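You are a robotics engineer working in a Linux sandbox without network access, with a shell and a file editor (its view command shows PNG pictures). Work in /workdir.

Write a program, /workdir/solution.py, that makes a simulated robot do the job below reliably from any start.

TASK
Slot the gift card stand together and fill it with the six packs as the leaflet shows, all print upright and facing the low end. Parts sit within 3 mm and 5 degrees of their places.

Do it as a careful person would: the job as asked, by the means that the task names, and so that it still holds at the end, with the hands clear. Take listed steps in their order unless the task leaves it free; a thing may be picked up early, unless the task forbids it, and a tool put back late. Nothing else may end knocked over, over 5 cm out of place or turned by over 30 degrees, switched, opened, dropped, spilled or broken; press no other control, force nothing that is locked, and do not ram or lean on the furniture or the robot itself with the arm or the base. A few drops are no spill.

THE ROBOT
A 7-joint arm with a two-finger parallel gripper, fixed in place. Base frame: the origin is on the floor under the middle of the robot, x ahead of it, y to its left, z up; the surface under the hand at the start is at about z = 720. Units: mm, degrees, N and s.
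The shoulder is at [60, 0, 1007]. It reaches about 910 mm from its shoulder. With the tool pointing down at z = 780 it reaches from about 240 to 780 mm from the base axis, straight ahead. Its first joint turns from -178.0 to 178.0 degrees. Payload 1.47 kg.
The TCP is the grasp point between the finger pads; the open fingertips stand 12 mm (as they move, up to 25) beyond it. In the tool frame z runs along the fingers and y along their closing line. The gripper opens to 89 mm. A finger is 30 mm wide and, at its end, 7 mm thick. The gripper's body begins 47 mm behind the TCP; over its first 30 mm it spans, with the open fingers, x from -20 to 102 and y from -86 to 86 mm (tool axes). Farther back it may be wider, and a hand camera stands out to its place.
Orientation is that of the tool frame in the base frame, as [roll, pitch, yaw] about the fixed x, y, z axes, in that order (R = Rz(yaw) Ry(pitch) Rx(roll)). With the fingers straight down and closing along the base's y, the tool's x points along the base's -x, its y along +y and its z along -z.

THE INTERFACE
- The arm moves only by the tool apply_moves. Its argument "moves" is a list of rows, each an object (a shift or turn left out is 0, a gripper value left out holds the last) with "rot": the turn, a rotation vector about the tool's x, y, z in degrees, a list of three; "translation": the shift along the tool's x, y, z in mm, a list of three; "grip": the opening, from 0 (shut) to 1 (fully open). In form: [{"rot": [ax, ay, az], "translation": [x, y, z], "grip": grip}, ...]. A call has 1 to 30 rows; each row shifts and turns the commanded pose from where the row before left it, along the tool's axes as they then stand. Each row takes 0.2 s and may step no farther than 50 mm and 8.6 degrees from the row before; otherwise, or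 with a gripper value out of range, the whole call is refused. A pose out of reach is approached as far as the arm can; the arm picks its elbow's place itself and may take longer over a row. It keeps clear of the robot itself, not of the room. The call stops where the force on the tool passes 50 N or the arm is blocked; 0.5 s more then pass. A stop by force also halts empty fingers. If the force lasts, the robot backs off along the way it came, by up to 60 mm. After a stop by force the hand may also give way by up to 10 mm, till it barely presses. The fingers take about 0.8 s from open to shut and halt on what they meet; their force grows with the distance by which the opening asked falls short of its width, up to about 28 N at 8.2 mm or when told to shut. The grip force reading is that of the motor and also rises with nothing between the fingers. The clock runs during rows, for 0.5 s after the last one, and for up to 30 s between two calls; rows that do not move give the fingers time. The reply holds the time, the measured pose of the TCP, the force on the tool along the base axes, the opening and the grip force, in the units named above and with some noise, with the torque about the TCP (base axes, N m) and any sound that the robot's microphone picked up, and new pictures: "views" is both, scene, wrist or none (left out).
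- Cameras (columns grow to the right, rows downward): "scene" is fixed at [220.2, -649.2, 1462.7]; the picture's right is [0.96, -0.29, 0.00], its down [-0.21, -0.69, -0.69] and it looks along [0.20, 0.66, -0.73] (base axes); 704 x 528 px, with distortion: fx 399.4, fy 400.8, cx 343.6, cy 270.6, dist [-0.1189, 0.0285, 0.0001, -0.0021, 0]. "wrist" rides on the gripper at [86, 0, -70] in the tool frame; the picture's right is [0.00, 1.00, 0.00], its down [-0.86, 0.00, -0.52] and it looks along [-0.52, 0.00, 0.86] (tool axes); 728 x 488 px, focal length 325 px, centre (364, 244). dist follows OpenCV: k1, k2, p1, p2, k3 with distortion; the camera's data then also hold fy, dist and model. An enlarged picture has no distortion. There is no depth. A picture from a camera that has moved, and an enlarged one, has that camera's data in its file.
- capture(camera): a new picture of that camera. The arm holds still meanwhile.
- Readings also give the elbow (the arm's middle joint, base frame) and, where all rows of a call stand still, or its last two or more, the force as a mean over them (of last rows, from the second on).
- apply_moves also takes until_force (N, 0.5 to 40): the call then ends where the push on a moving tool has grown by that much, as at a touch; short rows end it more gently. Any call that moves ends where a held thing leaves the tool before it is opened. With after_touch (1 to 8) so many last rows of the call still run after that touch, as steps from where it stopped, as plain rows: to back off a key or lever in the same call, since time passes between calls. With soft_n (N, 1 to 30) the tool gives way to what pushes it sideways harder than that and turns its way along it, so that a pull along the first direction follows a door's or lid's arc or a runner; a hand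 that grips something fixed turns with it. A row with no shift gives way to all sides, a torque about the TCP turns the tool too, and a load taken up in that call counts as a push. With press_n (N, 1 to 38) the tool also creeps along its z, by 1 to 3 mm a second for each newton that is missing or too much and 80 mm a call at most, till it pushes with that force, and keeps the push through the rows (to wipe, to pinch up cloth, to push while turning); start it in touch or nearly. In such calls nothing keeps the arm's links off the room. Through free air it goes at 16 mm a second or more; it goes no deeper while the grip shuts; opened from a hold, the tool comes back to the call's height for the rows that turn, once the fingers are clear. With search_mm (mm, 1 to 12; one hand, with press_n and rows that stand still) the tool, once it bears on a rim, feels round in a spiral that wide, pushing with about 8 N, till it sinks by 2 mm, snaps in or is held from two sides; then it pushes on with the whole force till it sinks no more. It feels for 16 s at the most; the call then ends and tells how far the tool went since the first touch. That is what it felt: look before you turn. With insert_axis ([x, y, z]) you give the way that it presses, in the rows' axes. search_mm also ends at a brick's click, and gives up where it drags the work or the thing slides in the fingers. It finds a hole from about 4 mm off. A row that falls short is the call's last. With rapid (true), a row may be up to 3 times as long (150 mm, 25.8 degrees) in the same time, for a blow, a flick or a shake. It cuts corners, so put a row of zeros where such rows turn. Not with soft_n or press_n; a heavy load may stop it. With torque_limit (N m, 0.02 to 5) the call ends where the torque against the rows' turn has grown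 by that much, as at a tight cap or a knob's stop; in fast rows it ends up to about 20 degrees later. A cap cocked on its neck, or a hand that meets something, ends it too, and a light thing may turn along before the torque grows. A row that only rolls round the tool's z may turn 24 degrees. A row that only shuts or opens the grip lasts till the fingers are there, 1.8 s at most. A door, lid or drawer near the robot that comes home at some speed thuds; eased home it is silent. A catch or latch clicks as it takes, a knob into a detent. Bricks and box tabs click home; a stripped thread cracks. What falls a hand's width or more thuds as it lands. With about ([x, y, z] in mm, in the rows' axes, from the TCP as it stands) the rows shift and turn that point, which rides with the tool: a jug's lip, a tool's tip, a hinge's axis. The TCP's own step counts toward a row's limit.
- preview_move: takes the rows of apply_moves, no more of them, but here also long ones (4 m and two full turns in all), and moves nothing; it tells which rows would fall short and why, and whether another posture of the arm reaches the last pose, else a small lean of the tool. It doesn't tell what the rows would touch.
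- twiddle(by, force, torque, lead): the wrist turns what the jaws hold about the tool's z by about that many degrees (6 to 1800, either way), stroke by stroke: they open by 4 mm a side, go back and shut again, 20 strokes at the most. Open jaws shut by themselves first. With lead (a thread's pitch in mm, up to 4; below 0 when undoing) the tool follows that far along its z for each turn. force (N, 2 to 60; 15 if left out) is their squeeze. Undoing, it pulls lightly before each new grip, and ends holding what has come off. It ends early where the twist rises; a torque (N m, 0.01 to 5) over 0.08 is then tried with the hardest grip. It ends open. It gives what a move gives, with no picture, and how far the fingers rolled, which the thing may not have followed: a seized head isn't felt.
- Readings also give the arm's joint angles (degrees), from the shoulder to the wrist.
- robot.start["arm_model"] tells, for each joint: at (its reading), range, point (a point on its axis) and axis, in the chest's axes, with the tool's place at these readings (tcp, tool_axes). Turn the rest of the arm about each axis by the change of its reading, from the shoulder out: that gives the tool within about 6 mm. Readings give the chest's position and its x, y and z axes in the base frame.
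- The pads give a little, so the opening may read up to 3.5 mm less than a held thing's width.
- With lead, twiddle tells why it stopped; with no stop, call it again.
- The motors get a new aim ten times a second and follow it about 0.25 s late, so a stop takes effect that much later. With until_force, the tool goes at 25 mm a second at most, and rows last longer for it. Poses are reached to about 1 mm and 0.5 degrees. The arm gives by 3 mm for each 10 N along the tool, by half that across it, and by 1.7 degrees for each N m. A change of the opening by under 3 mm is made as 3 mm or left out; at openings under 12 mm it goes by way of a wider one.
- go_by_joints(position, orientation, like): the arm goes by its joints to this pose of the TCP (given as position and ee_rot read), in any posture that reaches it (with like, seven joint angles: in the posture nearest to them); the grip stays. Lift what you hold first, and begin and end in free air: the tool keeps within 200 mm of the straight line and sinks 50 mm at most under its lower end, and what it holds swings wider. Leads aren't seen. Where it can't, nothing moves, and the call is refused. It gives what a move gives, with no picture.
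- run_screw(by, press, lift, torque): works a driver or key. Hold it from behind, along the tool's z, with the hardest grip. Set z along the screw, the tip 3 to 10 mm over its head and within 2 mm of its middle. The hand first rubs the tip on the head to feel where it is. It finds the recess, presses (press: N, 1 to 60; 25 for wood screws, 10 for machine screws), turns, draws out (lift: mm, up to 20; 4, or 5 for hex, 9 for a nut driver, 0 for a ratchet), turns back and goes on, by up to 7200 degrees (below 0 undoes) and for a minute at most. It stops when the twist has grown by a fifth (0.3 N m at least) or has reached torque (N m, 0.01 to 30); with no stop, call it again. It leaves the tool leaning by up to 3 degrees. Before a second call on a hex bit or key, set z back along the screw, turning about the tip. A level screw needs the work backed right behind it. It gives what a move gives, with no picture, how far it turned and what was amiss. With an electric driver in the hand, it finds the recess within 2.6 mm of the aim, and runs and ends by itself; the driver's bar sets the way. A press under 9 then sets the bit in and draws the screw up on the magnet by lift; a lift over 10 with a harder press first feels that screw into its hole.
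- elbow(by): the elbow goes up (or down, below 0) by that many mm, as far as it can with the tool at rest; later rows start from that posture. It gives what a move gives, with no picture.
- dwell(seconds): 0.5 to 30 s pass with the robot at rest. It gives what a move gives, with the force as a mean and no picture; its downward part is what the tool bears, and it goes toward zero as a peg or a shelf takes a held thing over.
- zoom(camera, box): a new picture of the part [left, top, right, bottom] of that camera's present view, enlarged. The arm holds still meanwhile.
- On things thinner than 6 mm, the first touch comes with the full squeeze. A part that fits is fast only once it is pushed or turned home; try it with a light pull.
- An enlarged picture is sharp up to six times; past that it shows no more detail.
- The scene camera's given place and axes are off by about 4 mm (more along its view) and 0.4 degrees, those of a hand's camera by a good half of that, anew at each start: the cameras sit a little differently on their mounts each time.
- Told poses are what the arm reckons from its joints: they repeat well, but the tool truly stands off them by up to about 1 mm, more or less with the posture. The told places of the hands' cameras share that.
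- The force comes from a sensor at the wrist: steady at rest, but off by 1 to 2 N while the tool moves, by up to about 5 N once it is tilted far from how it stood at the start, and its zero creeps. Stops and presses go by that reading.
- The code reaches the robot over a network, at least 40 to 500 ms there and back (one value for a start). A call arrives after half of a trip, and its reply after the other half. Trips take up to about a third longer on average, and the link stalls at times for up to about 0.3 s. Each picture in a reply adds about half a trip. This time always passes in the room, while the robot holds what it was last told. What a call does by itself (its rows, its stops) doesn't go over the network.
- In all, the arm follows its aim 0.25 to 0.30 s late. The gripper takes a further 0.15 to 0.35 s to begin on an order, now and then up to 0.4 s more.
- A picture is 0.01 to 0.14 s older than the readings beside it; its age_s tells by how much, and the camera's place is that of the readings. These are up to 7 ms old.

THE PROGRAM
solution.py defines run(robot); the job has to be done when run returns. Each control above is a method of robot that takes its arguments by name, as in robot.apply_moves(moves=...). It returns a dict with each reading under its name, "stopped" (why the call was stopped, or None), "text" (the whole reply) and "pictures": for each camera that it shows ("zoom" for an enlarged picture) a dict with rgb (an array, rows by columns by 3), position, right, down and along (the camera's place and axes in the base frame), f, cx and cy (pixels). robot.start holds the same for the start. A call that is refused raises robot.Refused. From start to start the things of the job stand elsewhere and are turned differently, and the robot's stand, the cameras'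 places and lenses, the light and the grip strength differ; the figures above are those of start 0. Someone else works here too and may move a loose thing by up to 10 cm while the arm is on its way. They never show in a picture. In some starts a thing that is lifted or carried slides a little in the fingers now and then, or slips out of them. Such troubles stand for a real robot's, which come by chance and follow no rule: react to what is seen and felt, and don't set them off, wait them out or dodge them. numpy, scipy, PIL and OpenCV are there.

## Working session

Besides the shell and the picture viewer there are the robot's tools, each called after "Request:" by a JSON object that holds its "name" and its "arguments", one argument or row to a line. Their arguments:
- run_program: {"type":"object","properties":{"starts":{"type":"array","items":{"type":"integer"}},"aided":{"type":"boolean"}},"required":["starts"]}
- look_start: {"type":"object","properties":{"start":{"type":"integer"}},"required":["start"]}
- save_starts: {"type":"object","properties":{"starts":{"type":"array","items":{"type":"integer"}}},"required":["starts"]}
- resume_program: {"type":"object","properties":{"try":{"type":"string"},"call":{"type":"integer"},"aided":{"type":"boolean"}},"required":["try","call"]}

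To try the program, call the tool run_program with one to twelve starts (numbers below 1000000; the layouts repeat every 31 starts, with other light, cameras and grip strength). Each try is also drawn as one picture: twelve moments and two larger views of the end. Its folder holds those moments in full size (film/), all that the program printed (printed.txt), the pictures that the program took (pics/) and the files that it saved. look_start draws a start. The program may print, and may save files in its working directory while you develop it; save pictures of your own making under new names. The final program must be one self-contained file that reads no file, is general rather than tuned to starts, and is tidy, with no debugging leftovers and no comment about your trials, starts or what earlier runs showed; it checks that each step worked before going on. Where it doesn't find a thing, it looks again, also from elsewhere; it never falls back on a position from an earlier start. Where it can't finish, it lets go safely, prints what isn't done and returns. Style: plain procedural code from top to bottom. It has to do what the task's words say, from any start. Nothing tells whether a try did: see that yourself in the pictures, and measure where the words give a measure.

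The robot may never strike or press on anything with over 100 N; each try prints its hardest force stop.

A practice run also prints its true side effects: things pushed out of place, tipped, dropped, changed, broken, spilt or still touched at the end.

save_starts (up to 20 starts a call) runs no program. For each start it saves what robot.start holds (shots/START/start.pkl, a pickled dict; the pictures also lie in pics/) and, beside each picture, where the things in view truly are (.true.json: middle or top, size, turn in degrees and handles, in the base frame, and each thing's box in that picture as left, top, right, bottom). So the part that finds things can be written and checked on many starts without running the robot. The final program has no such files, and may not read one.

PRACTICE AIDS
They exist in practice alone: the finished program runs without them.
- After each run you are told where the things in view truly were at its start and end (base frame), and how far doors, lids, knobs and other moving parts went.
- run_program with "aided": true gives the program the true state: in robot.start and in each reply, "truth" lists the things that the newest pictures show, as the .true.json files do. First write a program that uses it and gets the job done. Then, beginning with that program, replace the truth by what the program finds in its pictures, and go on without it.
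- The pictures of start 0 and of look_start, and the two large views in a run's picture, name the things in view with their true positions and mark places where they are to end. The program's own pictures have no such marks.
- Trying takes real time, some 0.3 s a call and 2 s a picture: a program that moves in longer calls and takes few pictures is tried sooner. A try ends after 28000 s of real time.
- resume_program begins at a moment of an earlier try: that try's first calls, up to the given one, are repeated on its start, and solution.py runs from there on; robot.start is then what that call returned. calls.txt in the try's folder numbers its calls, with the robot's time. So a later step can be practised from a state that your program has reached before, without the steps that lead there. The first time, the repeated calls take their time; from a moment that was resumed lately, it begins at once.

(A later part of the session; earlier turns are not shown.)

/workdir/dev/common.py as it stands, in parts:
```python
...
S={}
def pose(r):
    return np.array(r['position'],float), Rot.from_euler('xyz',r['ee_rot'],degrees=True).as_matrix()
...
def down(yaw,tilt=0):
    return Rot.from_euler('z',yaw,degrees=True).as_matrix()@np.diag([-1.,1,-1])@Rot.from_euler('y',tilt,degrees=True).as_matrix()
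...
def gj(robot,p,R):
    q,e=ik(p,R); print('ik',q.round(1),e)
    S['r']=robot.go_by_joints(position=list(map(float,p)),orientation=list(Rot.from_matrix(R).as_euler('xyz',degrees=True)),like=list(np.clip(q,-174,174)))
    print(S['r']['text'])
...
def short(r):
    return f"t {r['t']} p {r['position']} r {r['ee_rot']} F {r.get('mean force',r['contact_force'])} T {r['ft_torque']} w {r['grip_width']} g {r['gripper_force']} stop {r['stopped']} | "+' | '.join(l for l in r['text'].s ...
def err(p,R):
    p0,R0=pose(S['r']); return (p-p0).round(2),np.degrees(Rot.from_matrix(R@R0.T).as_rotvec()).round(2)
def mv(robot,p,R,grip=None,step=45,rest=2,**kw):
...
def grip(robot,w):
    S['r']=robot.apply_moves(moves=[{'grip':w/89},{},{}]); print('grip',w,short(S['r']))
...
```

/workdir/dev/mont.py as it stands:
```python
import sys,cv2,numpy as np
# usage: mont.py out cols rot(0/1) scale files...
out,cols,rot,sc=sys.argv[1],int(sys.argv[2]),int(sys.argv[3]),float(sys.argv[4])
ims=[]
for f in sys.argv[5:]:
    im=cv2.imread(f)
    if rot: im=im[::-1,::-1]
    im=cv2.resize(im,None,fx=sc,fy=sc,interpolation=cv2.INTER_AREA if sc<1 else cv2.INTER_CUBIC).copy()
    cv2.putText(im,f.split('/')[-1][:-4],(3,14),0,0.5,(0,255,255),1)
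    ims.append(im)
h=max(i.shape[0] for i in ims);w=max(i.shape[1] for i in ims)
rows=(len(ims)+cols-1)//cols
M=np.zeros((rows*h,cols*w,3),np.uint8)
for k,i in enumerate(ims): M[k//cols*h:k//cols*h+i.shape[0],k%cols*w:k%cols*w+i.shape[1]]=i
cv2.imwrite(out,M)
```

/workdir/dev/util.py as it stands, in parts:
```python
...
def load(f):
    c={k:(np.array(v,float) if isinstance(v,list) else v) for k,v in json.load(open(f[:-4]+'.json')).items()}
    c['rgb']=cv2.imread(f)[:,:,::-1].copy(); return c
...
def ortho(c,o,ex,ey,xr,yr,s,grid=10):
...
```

```bash
cd /workdir; grep -vE "^(chest|elbow|grip_|gripper|ft_|contact)" runs/007_start0/printed.txt | head -50; P=runs/007_start0/pics; python3 dev/mont.py dev/a.png 3 0 0.9 $(ls $P/*.png | tail -n +3)
```

```text
ik [-30.8   2.5   0.  108.6  -0.   68.9 149.2] 7.33694929200709e-05
t: 6.7
position: [480.1, -250.1, 999.4]
ee_rot: [179.9, -0.2, 179.9]
joint angles: [-14.0, 2.8, -17.1, 108.4, 0.8, 69.1, 148.7]
grip 30 t 8.9 p [480.0, -250.2, 999.8] r [179.9, -0.1, 179.9] F [0.09, -0.2, 0.14] T [0.03, 0.03, 0.0] w 30.1 g 0.1 stop None | 
t 10.7 p [500.2, -305.1, 900.0] r [-180.0, 0.0, 180.0] F [0.51, -0.35, -0.41] T [0.01, 0.01, 0.0] w 30.1 g 0.0 stop None |  err [-0.2  0.1  0. ] [ 0. -0.  0.]
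t 12.1 p [500.2, -305.1, 900.2] r [-180.0, 0.0, 180.0] F [0.11, -0.19, 0.14] T [0.03, 0.04, 0.0] w 30.1 g 0.0 stop None |  err [-0.2  0.1 -0.2] [ 0. -0.  0.]
t 13.4 p [500.2, -305.1, 900.1] r [-180.0, 0.0, 180.0] F [0.03, -0.16, 0.13] T [0.05, 0.02, 0.01] w 30.1 g 0.0 stop None |  err [-0.2  0.1 -0.1] [ 0. -0.  0.]
t 14.8 p [500.2, -305.1, 900.1] r [-180.0, 0.0, 180.0] F [0.05, -0.15, 0.12] T [0.0, -0.01, 0.0] w 30.1 g 0.0 stop None |  err [-0.2  0.1 -0.1] [ 0. -0.  0.]
t 16.2 p [500.2, -305.1, 900.1] r [-180.0, 0.0, 180.0] F [0.09, -0.15, 0.09] T [0.05, -0.01, 0.01] w 30.1 g 0.1 stop None | 
t 17.6 p [500.2, -305.1, 900.1] r [-180.0, 0.0, 180.0] F [0.1, -0.2, 0.13] T [0.01, -0.01, 0.0] w 30.1 g 0.1 stop None | 
t 18.8 p [500.2, -305.1, 900.1] r [-180.0, 0.0, 180.0] F [0.2, -0.3, 0.1] T [0.04, 0.03, 0.0] w 30.1 g 0.0 stop None | 
t 19.9 p [500.2, -305.1, 900.1] r [-180.0, 0.0, 180.0] F [0.1, 0.0, 0.0] T [0.0, 0.02, 0.0] w 30.1 g 0.1 stop None | 
t 21.1 p [499.3, -303.7, 900.3] r [-180.0, 0.0, 180.0] F [0.0, -0.3, 0.1] T [0.05, 0.0, 0.01] w 30.1 g 0.1 stop None | 
t 22.3 p [499.3, -303.7, 900.2] r [-180.0, 0.0, 180.0] F [0.1, -0.2, 0.2] T [0.02, 0.02, 0.0] w 30.1 g 0.1 stop None | 
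t 23.5 p [499.3, -303.7, 900.2] r [-180.0, 0.0, 180.0] F [0.0, -0.1, 0.1] T [0.03, -0.01, 0.0] w 30.1 g 0.0 stop None | 
t 25.4 p [502.8, -305.0, 821.8] r [-180.0, 0.0, 180.0] F [0.26, -0.31, -0.47] T [0.02, 0.0, 0.0] w 30.1 g 0.1 stop None |  err [0.2 0.  0.2] [ 0. -0.  0.]
t 26.8 p [503.9, -305.3, 821.9] r [-180.0, 0.0, 180.0] F [0.05, -0.1, -0.06] T [0.0, -0.02, 0.01] w 30.1 g 0.1 stop None |  err [-0.9  0.3  0.1] [ 0. -0.  0.]
     stepped side panel [470.0, -305.0, 789.0] -90.0 0
     stepped side panel [470.0, -351.0, 789.0] -90.0 0
grip 0 t 29.1 p [503.9, -305.3, 821.9] r [-180.0, 0.0, 180.0] F [0.02, -0.04, -0.05] T [0.01, 0.01, 0.0] w 4.0 g 26.2 stop None | 
     stepped side panel [470.0, -305.0, 789.0] -90.0 0
     stepped side panel [470.0, -351.0, 789.0] -90.0 0
t 32.6 p [503.0, -304.8, 852.1] r [-180.0, 0.0, 180.0] F [0.07, -0.1, -0.01] T [0.01, 0.02, 0.0] w 4.0 g 25.9 stop None |  err [ 0.  -0.2 -0.1] [ 0. -0.  0.]
t 34.2 p [503.1, -304.7, 932.3] r [-180.0, 0.0, 180.0] F [0.0, -0.12, 0.23] T [0.05, 0.02, 0.0] w 4.0 g 26.4 stop None |  err [-0.1 -0.3 -0.3] [ 0. -0.  0.]
t 36.4 p [542.3, -101.3, 928.9] r [-180.0, 0.0, 180.0] F [0.12, 0.34, -0.2] T [0.01, -0.03, 0.0] w 4.0 g 26.4 stop None |  err [0.7 0.3 1.1] [ 0. -0.  0.]
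t 38.0 p [543.0, -100.7, 844.0] r [-180.0, 0.0, 180.0] F [0.45, -0.01, -0.42] T [0.03, 0.01, 0.0] w 4.0 g 26.1 stop None |  err [ 0.  -0.3  0. ] [ 0. -0.  0.]
t 39.4 p [543.1, -100.7, 844.2] r [-180.0, 0.0, 180.0] F [0.12, -0.11, 0.01] T [0.03, 0.05, 0.0] w 4.0 g 26.0 stop None |  err [-0.1 -0.3 -0.2] [ 0. -0.  0.]
     stepped side panel [509.0, -101.0, 811.0] -90.0 0
     stepped side panel [470.0, -351.0, 789.0] -90.0 0
t 42.1 p [543.5, -101.7, 837.9] r [-180.0, 0.0, 180.0] F [0.05, -0.18, -0.06] T [0.03, -0.01, 0.0] w 4.0 g 26.3 stop None |  err [-0.5  0.7  0.1] [ 0. -0.  0.]
t 43.7 p [543.0, -100.3, 835.8] r [-180.0, 0.1, 180.0] F [0.69, -0.33, 0.22] T [0.02, -0.03, 0.01] w 4.0 g 26.0 stop None |  err [ 0.  -0.7  0.2] [0.  0.1 0. ]
t 45.1 p [542.9, -101.3, 834.9] r [-180.0, 0.1, 180.0] F [0.83, 0.09, 0.15] T [0.03, -0.05, -0.01] w 4.0 g 25.9 stop None |  err [ 0.1  0.3 -0.9] [0.  0.1 0. ]
t 46.7 p [543.0, -101.4, 831.5] r [-180.0, 0.1, 180.0] F [0.32, -0.12, -0.06] T [0.02, -0.04, 0.0] w 4.0 g 26.5 stop None |  err [0.  0.4 0.5] [0.  0.1 0. ]
t 48.0 p [543.3, -101.3, 830.4] r [-180.0, 0.0, 180.0] F [0.16, -0.11, -0.18] T [0.0, -0.02, 0.01] w 4.0 g 26.1 stop None |  err [-0.3  0.3 -0.4] [ 0. -0.  0.]
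t 49.4 p [543.3, -101.2, 829.9] r [-179.9, 0.1, 180.0] F [1.11, -0.31, 2.62] T [-0.02, 0.05, 0.0] w 4.0 g 26.1 stop None |  err [-0.3  0.2 -0.9] [0.1 0.1 0. ]
t 50.9 p [543.5, -101.3, 829.9] r [-180.0, -0.1, 180.0] F [-0.26, -0.24, 5.34] T [-0.01, -0.1, 0.0] w 4.0 g 26.0 stop None |  err [-0.5  0.3 -1.9] [ 0.  -0.1  0. ]
t 52.5 p [543.5, -101.2, 829.9] r [-180.0, 0.0, 180.0] F [-2.44, -0.13, 12.12] T [0.02, 0.02, 0.0] w 4.0 g 25.8 stop None |  err [-0.5  0.2 -3.9] [ 0. -0.  0.]
     stepped side panel [510.0, -101.0, 797.0] -90.0 0
     stepped side panel [470.0, -351.0, 789.0] -90.0 0
t 54.5 p [543.6, -101.2, 829.9] r [-180.0, 0.0, 180.0] F [-2.04, -0.24, 11.95] T [0.01, 0.01, 0.0] w 4.0 g 25.7 stop None |  err [-0.6  0.2  0.1] [ 0. -0.  0.]
t 56.1 p [543.4, -100.6, 829.9] r [-179.9, 0.1, 180.0] F [1.93, -0.92, 7.35] T [-0.02, -0.02, -0.01] w 4.0 g 26.0 stop None |  err [-0.4 -0.4  2.1] [0.1 0.1 0. ]
t 57.5 p [543.4, -100.6, 829.9] r [-179.9, 0.1, 180.0] F [1.89, -0.78, 7.32] T [-0.01, -0.01, 0.0] w 4.0 g 26.1 stop None |  err [-0.4 -0.4  0.1] [0.1 0.1 0. ]
grip 25 t 59.9 p [543.2, -100.5, 829.9] r [-179.9, 0.0, 180.0] F [0.05, -0.2, 0.31] T [0.0, 0.0, 0.0] w 24.8 g 0.0 stop None | 
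t 61.5 p [540.2, -101.4, 895.0] r [179.9, -0.4, 180.0] F [-0.43, -0.22, 0.41] T [0.03, 0.0, 0.0] w 24.8 g 0.1 stop None |  err [2.8 0.4 5. ] [-0.1 -0.4  0. ]
     stepped side panel [509.0, -101.0, 797.0] -90.0 0
     stepped side panel [470.0, -351.0, 789.0] -90.0 0
```

View /workdir/dev/a.png

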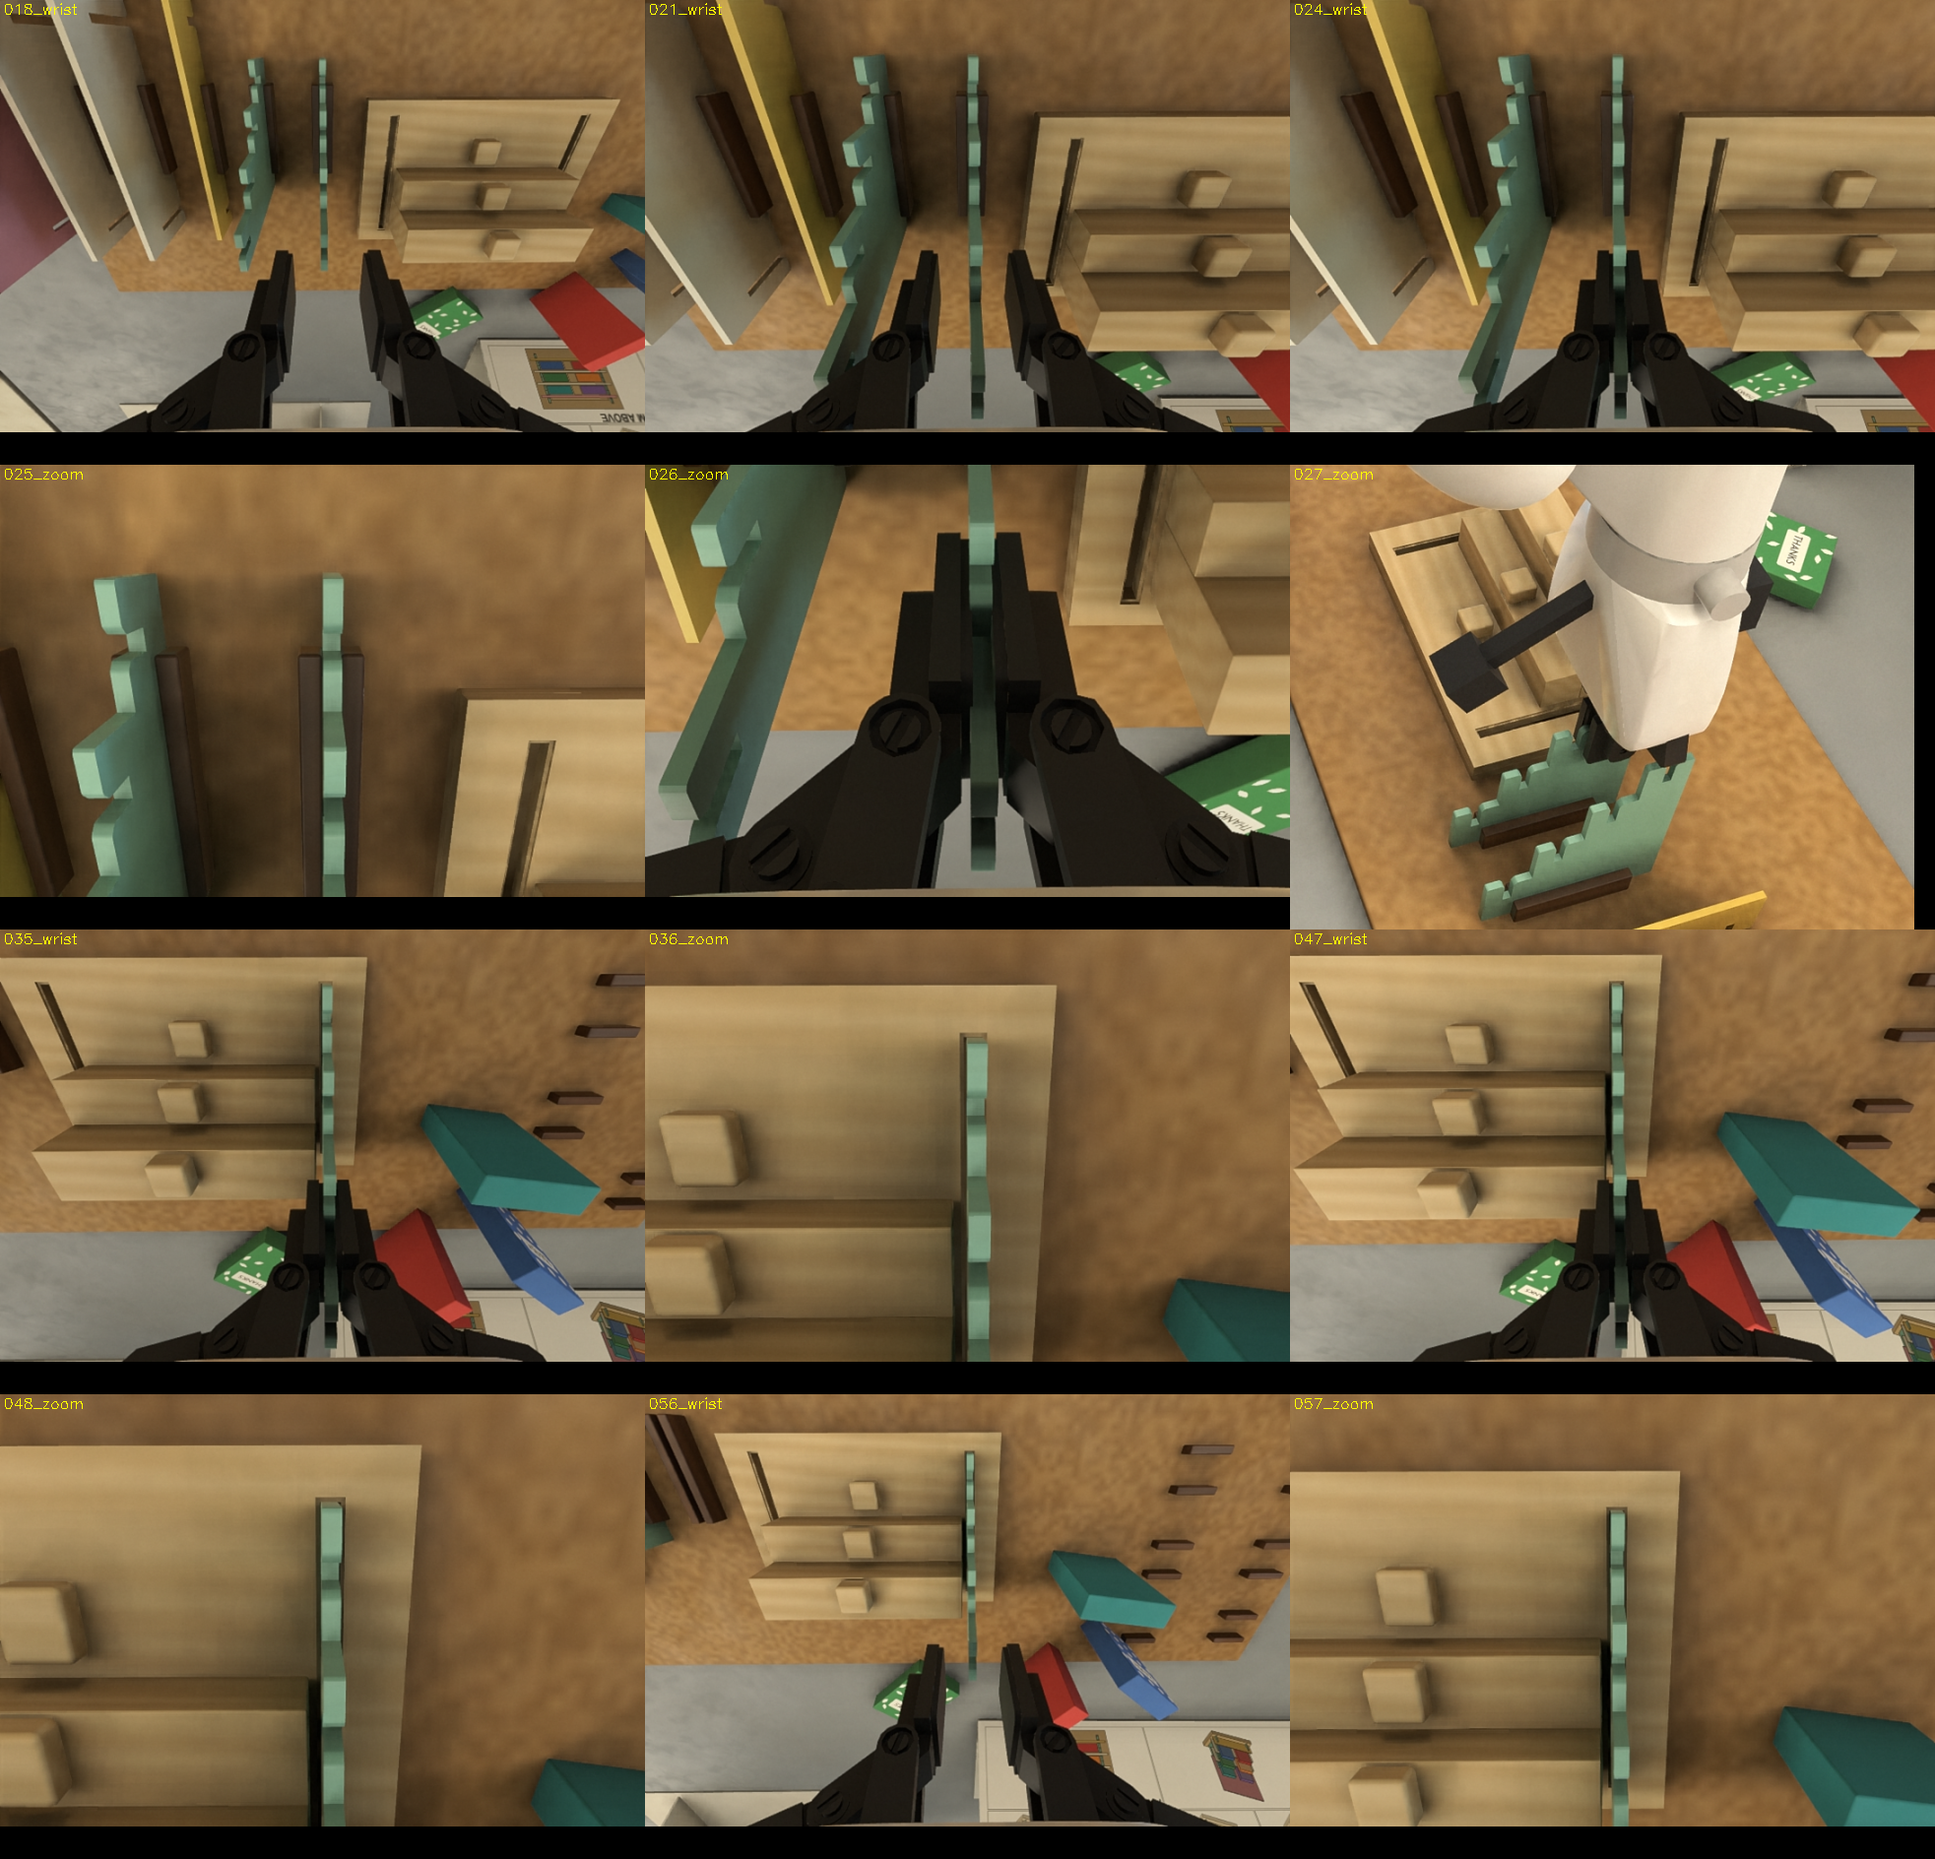

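```bash
cd /workdir; cp dev/common.py solution.py; cat >> solution.py <<'E'
def run(robot):
    S['r']=robot.start; S['arm']=robot.start['arm_model']
    c=robot.start['pictures']['scene']
    p=c['position']+620*c['along']+90*c['down']
    z=c['down']
    for k,x in enumerate((c['right'],-c['along'],-c['right'])):
        R=np.c_[x,np.cross(z,x),z]
        if k==0: gj(robot,p,R)
        else: mv(robot,p,R)
        for w in ((58,) if k!=1 else (89,58,25,0)):
            grip(robot,w)
            r=robot.zoom(camera='scene',box=[203,140,483,350])
            if k==1: robot.zoom(camera='scene',box=[273,255,413,360]); robot.capture(camera='wrist')
            print('POSE',json.dumps([r['position'],r['ee_rot']]))
    print(robot.preview_move(moves=[{'translation':[0,0,-100]},{'translation':[900,0,0]}]))
    r=robot.elbow(by=300); print(r['text'])
E
```

```text
(no output)
```

Request:
{"name": "run_program", "arguments": {
  "starts": [0]
}}

```text
start 0: the program crashed; ended at 7 s after 3 calls; force stops 0; side effects: none; picture: runs/008_start0/film.png
truly, at the start (base frame, mm): stepped side panel middle [470.0, -305.0, 789.0], turned -90.0 degrees; stepped side panel middle [470.0, -351.0, 789.0], turned -90.0 degrees; low front panel middle [470.0, -397.0, 747.0], turned 180.0 degrees; divider panel middle [470.0, -443.0, 761.0], turned 180.0 degrees; divider panel middle [470.0, -489.0, 761.0], turned 180.0 degrees; tall header panel middle [470.0, -535.0, 805.0], turned 180.0 degrees; gift card pack middle [659.0, -30.0, 771.0], turned 141.0 degrees; gift card pack middle [624.0, 38.0, 771.0], turned -131.0 degrees; gift card pack middle [410.0, 159.0, 771.0], turned -117.0 degrees; gift card pack middle [703.0, -162.0, 734.0], turned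 -134.0 degrees; gift card pack middle [390.0, 17.0, 771.0], turned 81.0 degrees; gift card pack middle [545.0, -1.0, 771.0], turned 82.0 degrees
truly, at the end (base frame, mm): stepped side panel middle [470.0, -305.0, 789.0], turned -90.0 degrees; stepped side panel middle [470.0, -351.0, 789.0], turned -90.0 degrees; low front panel middle [470.0, -397.0, 747.0], turned 180.0 degrees; divider panel middle [470.0, -443.0, 761.0], turned 180.0 degrees; divider panel middle [470.0, -489.0, 761.0], turned 180.0 degrees; tall header panel middle [470.0, -535.0, 805.0], turned 180.0 degrees; gift card pack middle [659.0, -30.0, 771.0], turned 141.0 degrees; gift card pack middle [624.0, 38.0, 771.0], turned -131.0 degrees; gift card pack middle [410.0, 159.0, 771.0], turned -117.0 degrees; gift card pack middle [703.0, -162.0, 734.0], turned -134.0 degrees; gift card pack middle [545.0, -1.0, 771.0], turned 82.0 degrees; stepped stand base middle [510.0, -175.0, 771.0], turned -90.0 degrees; card stand kit board middle [510.0, -175.0, 732.0], turned -90.0 degrees
ik [-28.7 -17.3   0.  146.8 -58.5  56.3  25. ] 0.00010737651060794267
t: 4.1
position: [324.2, -303.0, 950.6]
ee_rot: [133.6, -0.1, -16.7]
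contact_force: [-0.1, 0.6, 0.5]
ft_torque: [0.01, -0.02, 0.01]
grip_width: 88.8
gripper_force: 0.1
joint angles: [-27.6, -17.2, -1.1, 146.8, -58.7, 56.5, 25.2]
elbow: [27.1, 16.1, 1302.0]
chest position: [-0.0, -0.0, 1007.2]
chest axes: [[1.0, 0.0, 0.0], [0.0, 1.0, 0.0], [0.0, 0.0, 1.0]]
grip 58 t 6.1 p [324.1, -303.0, 950.4] r [133.6, -0.1, -16.6] F [-0.19, 0.53, 0.4] T [0.0, -0.05, 0.04] w 57.9 g 0.1 stop None | 
Traceback (most recent call last):
  File "solution.py", line 103, in run
    print('POSE',json.dumps([r['position'],r['ee_rot']]))
                             ~^^^^^^^^^^^^
KeyError: 'position'
```

```bash
cd /workdir; sed -i "s/json.dumps(\[r\['position'\],r\['ee_rot'\]\])/json.dumps([S['r']['position'],S['r']['ee_rot']])/" solution.py
```

```text
(no output)
```

Request:
{"name": "run_program", "arguments": {
  "starts": [0],
  "aided": true
}}

```text
start 0: the program ran to its end; ended at 30 s after 25 calls; force stops 0; side effects: none; picture: runs/009_start0/film.png
truly, at the start (base frame, mm): stepped side panel middle [470.0, -305.0, 789.0], turned -90.0 degrees; stepped side panel middle [470.0, -351.0, 789.0], turned -90.0 degrees; low front panel middle [470.0, -397.0, 747.0], turned 180.0 degrees; divider panel middle [470.0, -443.0, 761.0], turned 180.0 degrees; divider panel middle [470.0, -489.0, 761.0], turned 180.0 degrees; tall header panel middle [470.0, -535.0, 805.0], turned 180.0 degrees; gift card pack middle [659.0, -30.0, 771.0], turned 141.0 degrees; gift card pack middle [624.0, 38.0, 771.0], turned -131.0 degrees; gift card pack middle [410.0, 159.0, 771.0], turned -117.0 degrees; gift card pack middle [703.0, -162.0, 734.0], turned -134.0 degrees; gift card pack middle [390.0, 17.0, 771.0], turned 81.0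 degrees; gift card pack middle [545.0, -1.0, 771.0], turned 82.0 degrees
truly, at the end (base frame, mm): stepped side panel middle [470.0, -305.0, 789.0], turned -90.0 degrees; stepped side panel middle [470.0, -351.0, 789.0], turned -90.0 degrees; low front panel middle [470.0, -397.0, 747.0], turned 180.0 degrees; divider panel middle [470.0, -443.0, 761.0], turned 180.0 degrees; divider panel middle [470.0, -489.0, 761.0], turned 180.0 degrees; tall header panel middle [470.0, -535.0, 805.0], turned 180.0 degrees; gift card pack middle [659.0, -30.0, 771.0], turned 141.0 degrees; gift card pack middle [624.0, 38.0, 771.0], turned -131.0 degrees; gift card pack middle [410.0, 159.0, 771.0], turned -117.0 degrees; gift card pack middle [703.0, -162.0, 734.0], turned -134.0 degrees; gift card pack middle [545.0, -1.0, 771.0], turned 82.0 degrees; stepped stand base middle [510.0, -175.0, 771.0], turned -90.0 degrees; card stand kit board middle [510.0, -175.0, 732.0], turned -90.0 degrees
pose)", 'truth': [{'name': 'stepped side panel', 'centre': [470.0, -305.0, 789.0], 'size': [4.0, 104.0, 120.0], 'yaw': -90.0, 'tilt': 0, 'foot_top_z': [729.0, 849.0]}, {'name': 'stepped side panel', 'centre': [470.0, -351.0, 789.0], 'size': [4.0, 104.0, 120.0], 'yaw': -90.0, 'tilt': 0, 'foot_top_z': [729.0, 849.0]}, {'name': 'low front panel', 'centre': [470.0, -397.0, 747.0], 'size': [180.0, 4.0, 36.0], 'yaw': 180.0, 'tilt': 0, 'foot_top_z': [729.0, 765.0]}, {'name': 'divider panel', 'centre': [470.0, -443.0, 761.0], 'size': [180.0, 4.0, 64.0], 'yaw': 180.0, 'tilt': 0, 'foot_top_z': [729.0, 793.0]}, {'name': 'divider panel', 'centre': [470.0, -489.0, 761.0], 'size': [180.0, 4.0, 64.0], 'yaw': 180.0, 'tilt': 0, 'foot_top_z': [729.0, 793.0]}, {'name': 'tall header panel', 'centre':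 [470.0, -535.0, 805.0], 'size': [180.0, 4.0, 152.0], 'yaw': 180.0, 'tilt': 0, 'foot_top_z': [729.0, 881.0]}, {'name': 'gift card pack', 'centre': [659.0, -30.0, 771.0], 'size': [58.0, 18.0, 85.0], 'yaw': 141.0, 'tilt': 0, 'foot_top_z': [729.0, 814.0]}, {'name': 'gift card pack', 'centre': [624.0, 38.0, 771.0], 'size': [58.0, 18.0, 85.0], 'yaw': -131.0, 'tilt': 0, 'foot_top_z': [729.0, 814.0]}, {'name': 'gift card pack', 'centre': [410.0, 159.0, 771.0], 'size': [58.0, 18.0, 85.0], 'yaw': -117.0, 'tilt': 0, 'foot_top_z': [729.0, 814.0]}, {'name': 'gift card pack', 'centre': [703.0, -162.0, 734.0], 'size': [58.0, 18.0, 85.0], 'yaw': -134.0, 'tilt': 94, 'foot_top_z': [720.0, 748.0]}, {'name': 'gift card pack', 'centre': [390.0, 17.0, 771.0], 'size': [58.0, 18.0, 85.0], 'yaw': 81.0, 'tilt': 0, 'foot_top_z': [729.0, 814.0]}, {'name': 'gift card pack', 'centre': [545.0, -1.0, 771.0], 'size': [58.0, 18.0, 85.0], 'yaw': 82.0, 'tilt': 0, 'foot_top_z': [729.0, 814.0]}, {'name': 'stepped stand base', 'centre': [510.0, -175.0, 771.0], 'size': [190.0, 128.0, 84.0], 'yaw': -90.0, 'tilt': 0, 'foot_top_z': [729.0, 813.0]}, {'name': 'card stand kit board', 'centre': [510.0, -175.0, 732.0], 'size': [740.0, 300.0, 25.0], 'yaw': -90.0, 'tilt': 0, 'foot_top_z': [720.0, 745.0]}], 'pictures': {}}
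t: 29.6
position: [323.6, -302.5, 951.2]
ee_rot: [-133.2, 0.0, 163.2]
contact_force: [0.1, 0.5, 0.4]
ft_torque: [0.01, 0.0, -0.02]
grip_width: 57.3
gripper_force: 0.1
joint angles: [-94.8, -39.6, 62.0, 151.2, -17.4, 34.8, 175.5]
elbow: [120.1, 162.9, 1248.1]
out of reach, approached as far as the arm can: row 1
chest position: [-0.0, -0.0, 1007.2]
chest axes: [[1.0, 0.0, 0.0], [0.0, 1.0, 0.0], [0.0, 0.0, 1.0]]
```

```bash
cd /workdir; grep -E "^(POSE|grip [0-9]|t [0-9])" runs/009_start0/printed.txt; grep "^{" runs/009_start0/printed.txt | cut -c1-900; ls runs/009_start0/pics; cat > dev/h1.py <<'E'
from util import *
import ast
P='../runs/009_start0/'
poses=[json.loads(l[5:]) for l in open(P+'printed.txt') if l.startswith('POSE')]
Z=sorted(glob.glob(P+'pics/*zoom.png'))
def o(f,ps,axis,xr,zr,s,g):
    p=np.array(ps[0]);R=Rot.from_euler('xyz',ps[1],degrees=True).as_matrix()
    return ortho(load(f),p,R[:,axis],-R[:,2],xr,zr,s,g)
cv2.imwrite('a.png',np.hstack([o(Z[0],poses[0],0,(-130,130),(-40,300),2.6,20),o(Z[1],poses[1],1,(-130,130),(-40,300),2.6,20),o(Z[-1],poses[-1],0,(-130,130),(-40,300),2.6,20)]))
I=[o(Z[2+2*i],poses[1+i],1,(-95,95),(-35,110),5,10) for i in range(4)]
cv2.imwrite('b.png',np.vstack([np.hstack(I[:2]),np.hstack(I[2:])]))
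E
cd dev; python3 h1.py
```

```text
grip 58 t 6.1 p [324.1, -303.0, 950.4] r [133.6, -0.1, -16.6] F [-0.19, 0.53, 0.4] T [0.0, -0.05, 0.04] w 57.9 g 0.1 stop None | 
POSE [[324.1, -303.0, 950.4], [133.6, -0.1, -16.6]]
t 10.1 p [323.9, -303.5, 950.8] r [179.8, -46.4, -106.6] F [-0.04, 0.48, 0.45] T [0.04, -0.03, 0.01] w 57.9 g 0.1 stop None |  err [-0.14  0.64  0.21] [-0.14 -0.1   0.1 ]
grip 89 t 12.1 p [324.0, -303.4, 950.8] r [179.8, -46.4, -106.6] F [-0.08, 0.46, 0.49] T [0.03, -0.02, 0.0] w 88.8 g 0.0 stop None | 
POSE [[324.0, -303.4, 950.8], [179.8, -46.4, -106.6]]
grip 58 t 15.1 p [324.0, -303.4, 950.8] r [179.8, -46.4, -106.6] F [-0.14, 0.49, 0.46] T [-0.02, -0.01, 0.01] w 57.9 g 0.0 stop None | 
POSE [[324.0, -303.4, 950.8], [179.8, -46.4, -106.6]]
grip 25 t 17.9 p [324.0, -303.4, 950.8] r [179.8, -46.4, -106.6] F [-0.09, 0.44, 0.46] T [0.02, -0.02, 0.01] w 24.8 g 0.0 stop None | 
POSE [[324.0, -303.4, 950.8], [179.8, -46.4, -106.6]]
grip 0 t 21.0 p [324.0, -303.4, 950.8] r [179.8, -46.4, -106.6] F [-0.07, 0.49, 0.44] T [-0.02, -0.03, 0.03] w 0.0 g 22.3 stop None | 
POSE [[324.0, -303.4, 950.8], [179.8, -46.4, -106.6]]
t 25.7 p [323.6, -302.6, 951.3] r [-133.2, 0.0, 163.2] F [-0.11, 0.33, 0.34] T [0.0, -0.02, 0.0] w 0.0 g 22.9 stop None |  err [ 0.16 -0.26 -0.29] [ 0.28 -0.08  0.16]
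grip 58 t 27.9 p [323.6, -302.5, 951.2] r [-133.2, 0.0, 163.2] F [-0.06, 0.41, 0.39] T [0.02, -0.01, -0.01] w 57.3 g 0.0 stop None | 
POSE [[323.6, -302.5, 951.2], [-133.2, 0.0, 163.2]]
{'stopped': None, 'text': "would fall short: row 2 (row 2: the arm would meet the robot's body; short by 658.0 mm and 0.0 degrees; another posture of the arm reaches the last pose)", 'would fall short': "row 2 (row 2: the arm would meet the robot's body; short by 658.0 mm and 0.0 degrees; another posture of the arm reaches the last pose)", 'truth': [{'name': 'stepped side panel', 'centre': [470.0, -305.0, 789.0], 'size': [4.0, 104.0, 120.0], 'yaw': -90.0, 'tilt': 0, 'foot_top_z': [729.0, 849.0]}, {'name': 'stepped side panel', 'centre': [470.0, -351.0, 789.0], 'size': [4.0, 104.0, 120.0], 'yaw': -90.0, 'tilt': 0, 'foot_top_z': [729.0, 849.0]}, {'name': 'low front panel', 'centre': [470.0, -397.0, 747.0], 'size': [180.0, 4.0, 36.0], 'yaw': 180.0, 'tilt': 0, 'foot_top_z': [729.0, 765.0]}, {'name': 'divider panel', 'centre': [470.0, -443.0, 761.0], 'size': [180.0, 4.0, 64.0], 'yaw': 180.0, 
000_scene.json
000_scene.png
000_wrist.json
000_wrist.png
004_zoom.json
004_zoom.png
008_zoom.json
008_zoom.png
009_zoom.json
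009_zoom.png
010_wrist.json
010_wrist.png
012_zoom.json
012_zoom.png
013_zoom.json
013_zoom.png
014_wrist.json
014_wrist.png
017_zoom.json
017_zoom.png
018_zoom.json
018_zoom.png
019_wrist.json
019_wrist.png
021_zoom.json
021_zoom.png
022_zoom.json
022_zoom.png
023_wrist.json
023_wrist.png
027_zoom.json
027_zoom.png
```

View /workdir/dev/a.png

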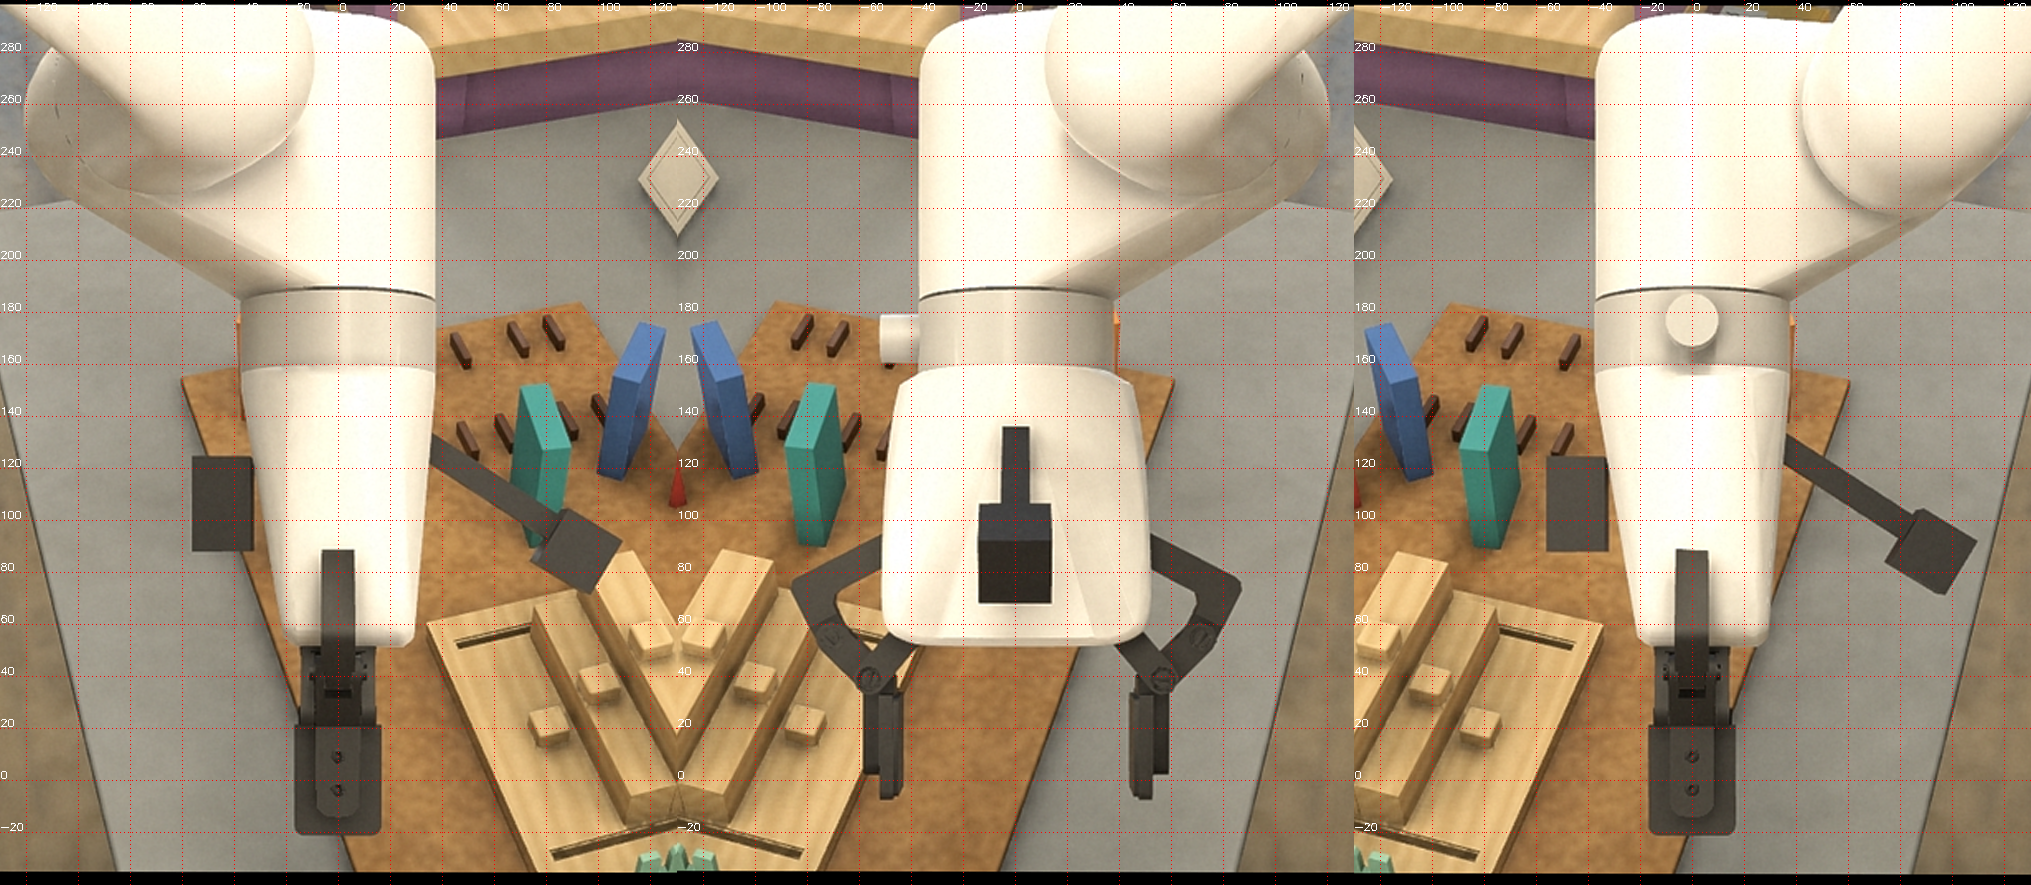

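View /workdir/dev/b.png

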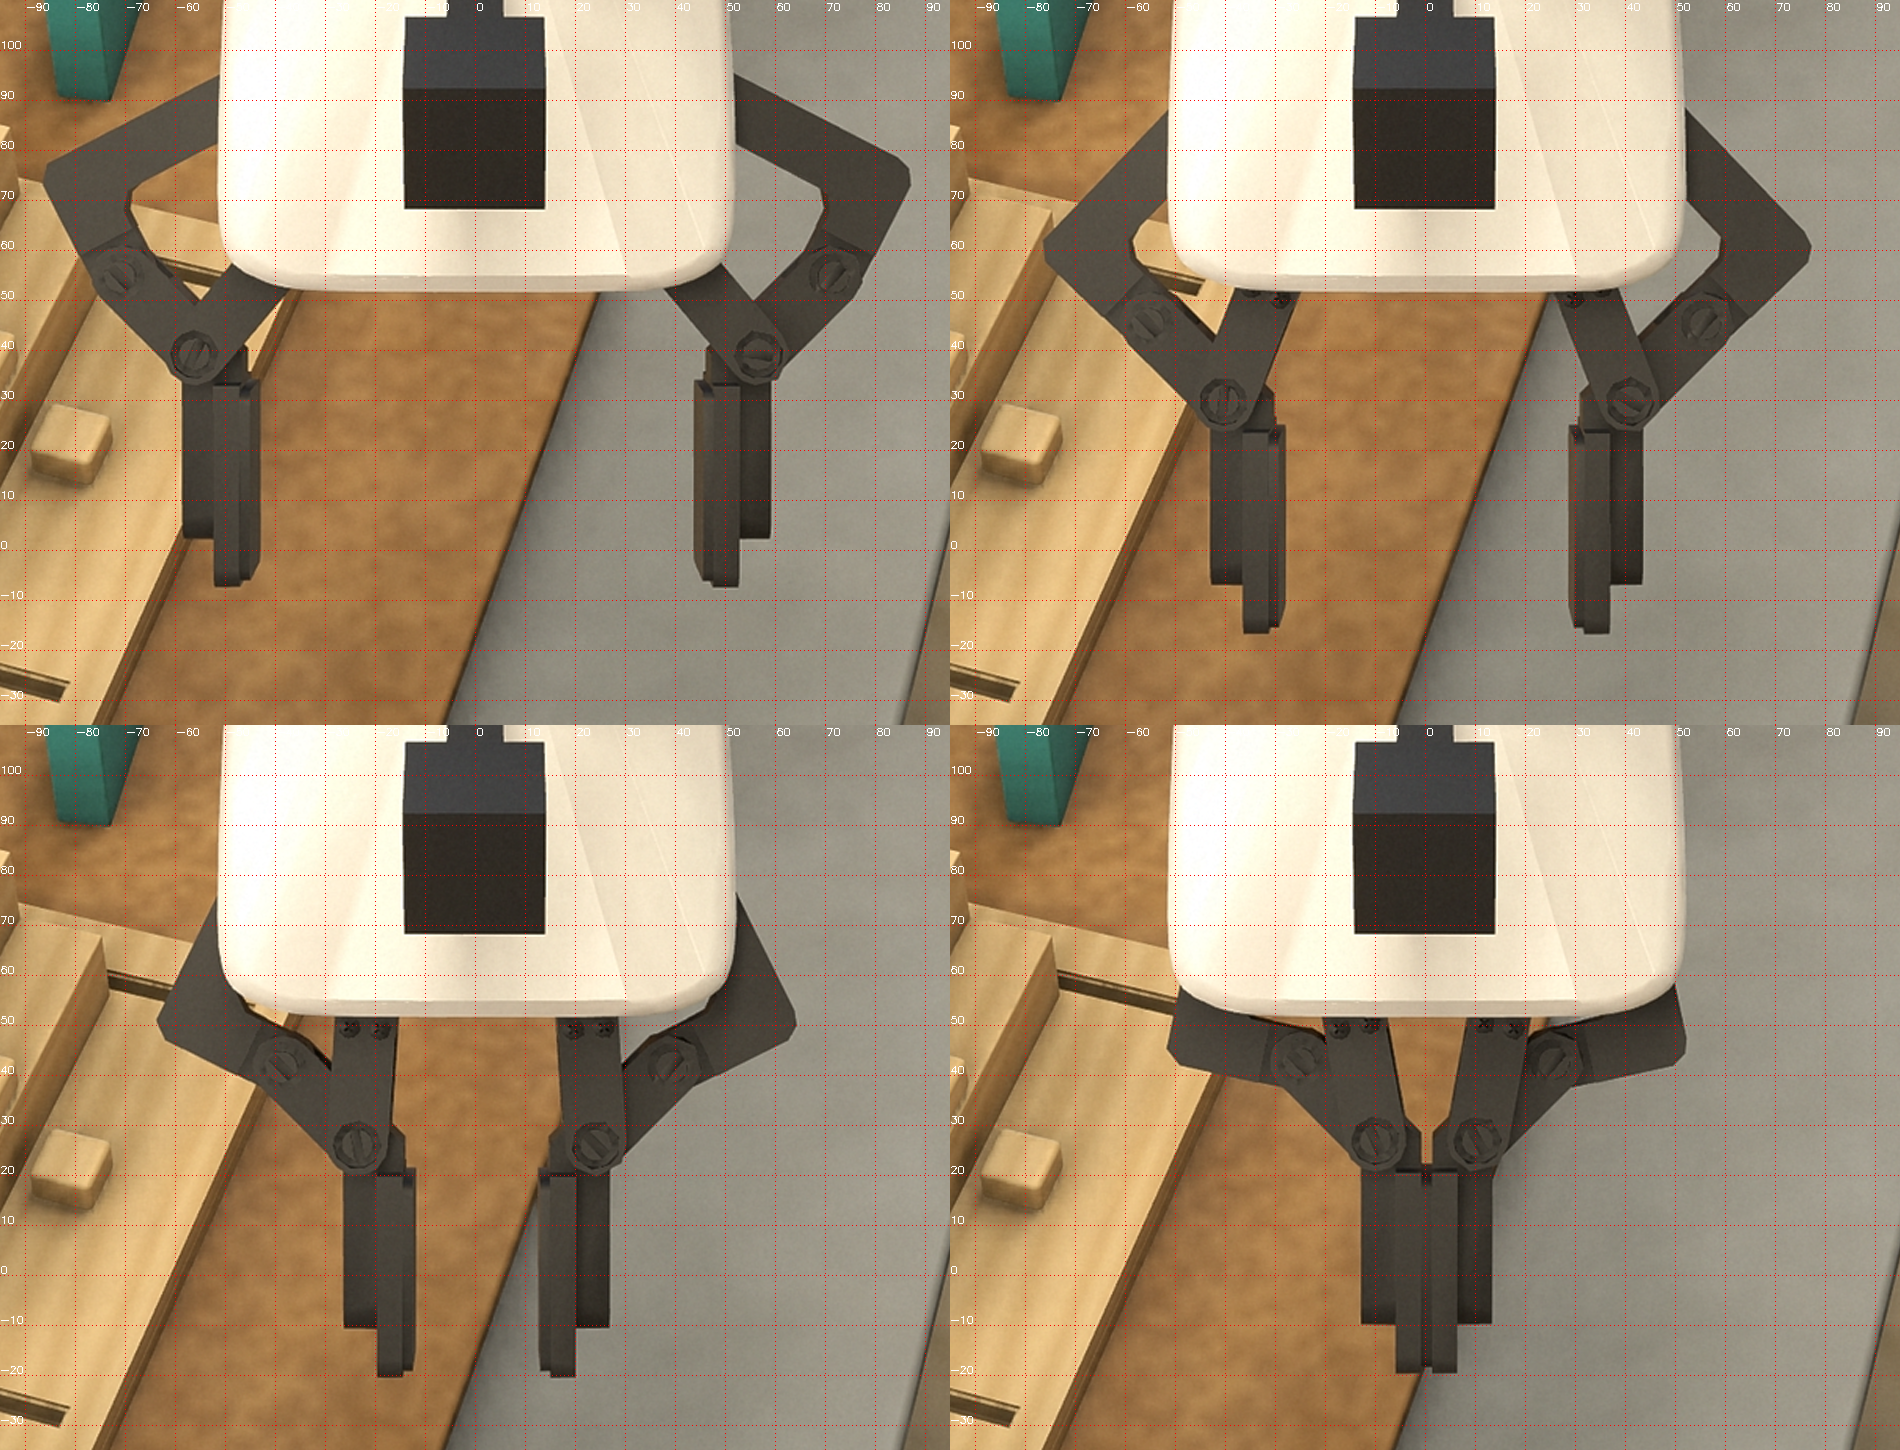

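```bash
cd /workdir; cat >> dev/common.py <<'E'
def cm(robot,p,R,step=45,rest=1,**kw):
    p=np.array(p,float)
    p0,R0=S['cmd']
    rv=Rot.from_matrix(R0.T@R).as_rotvec()
    n=int(max(1,np.ceil(np.linalg.norm(p-p0)/step),np.ceil(np.degrees(np.linalg.norm(rv))/8)))
    rows=[];Rc=R0
    for i in range(n):
        rows.append({'rot':list(np.degrees(rv)/n),'translation':list(Rc.T@(p-p0)/n)})
        Rc=Rc@Rot.from_rotvec(rv/n).as_matrix()
    rows+=[{}]*rest
    S['cmd']=(p,R)
    for i in range(0,len(rows),30):
        S['r']=robot.apply_moves(moves=rows[i:i+30],**kw)
        if S['r']['stopped'] or 'out of reach' in S['r']['text']: S['cmd']=pose(S['r']);break
    print(short(S['r']),'err',*err(p,R))
    return S['r']['stopped']
def rz(a): return Rot.from_euler('z',a,degrees=True).as_matrix()
E
cp dev/common.py solution.py; cat >> solution.py <<'E'
def run(robot):
    S['r']=robot.start; S['arm']=robot.start['arm_model']
    T=robot.start['truth']; P=[t for t in T if 'panel' in t['name']]
    yaw=P[0]['yaw']; K=rz(yaw); u,v,z=K.T
    o=np.mean([t['centre'] for t in P],0)-245*u+40*v; o[2]=745
    W=lambda *a:o+K@np.array(a,float)
    print('kit',o,yaw)
    def look(tag,*b):
        r=robot.capture(camera='wrist')
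        for bb in b: robot.zoom(camera='wrist',box=bb)
        print('  ',tag,[(t['name'][:4],*(K.T@(np.array(t['centre'])-o)).round().astype(int).tolist(),round(t['yaw']-yaw),t['tilt']) for t in r['truth']])
    gj(robot,W(100,-40,300),down(yaw+90)); S['cmd']=pose(S['r'])
    grip(robot,24); look('start')
    for name,hu,gv,top,dest,tilt in (('s',130,33,104,(-74,0,8),0),('s',176,33,104,(74,0,8),0),('h',360,-15,136,(0,39,72),-15),('d',314,-15,48,(0,13,44),-10),('d',268,-15,48,(0,-13,16),-5),('f',222,-15,20,(0,-39,16),0)):
        print('PART',name)
        R=down(yaw+90,tilt); g=W(hu,-40+gv,top-(27 if name=='s' else -4 if name=='f' else 2))
        cm(robot,[*g[:2],max(g[2]+60,930)],R)
        cm(robot,g+25*z,R); cm(robot,g,R,step=10,until_force=10)
        grip(robot,0); look('gripped',[182,0,546,244])
        if cm(robot,g+25*z,R,step=8): look('lost');return
        Q=np.eye(3) if name=='s' else rz(90)
        c=W(hu,-40,0); d=W(*dest)+Q@(g-c)
        hz=d[2]+(75 if name=='s' else 110 if name!='h' else 80)
        if name!='s':
            if cm(robot,g+(75*z if name=='h' else 80*z),R):look('lost');return
            mid=g+(75*z)-60*u-60*v; mid[2]=hz if name=='h' else g[2]+120
            if cm(robot,mid,R):look('lost');return
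        else:
            if cm(robot,[*g[:2],hz+55],R):look('lost');return
        look('lifted')
        if cm(robot,[*d[:2],hz+(55 if name=='s' else 0)],Q@R):look('lost');return
        up=14 if name=='s' else 34 if name=='f' else 62
        if cm(robot,d+up*z,Q@R):look('lost');return
        look('hover',[182,0,546,244])
        cm(robot,d-2*z,Q@R,step=2,until_force=8)
        look('down')
        grip(robot,20)
        cm(robot,d+60*z,Q@R)
        look('placed')
        cm(robot,[*d[:2],1020],Q@R)
        cm(robot,W(130,-80,280),down(yaw+120))
E
```

```text
(no output)
```

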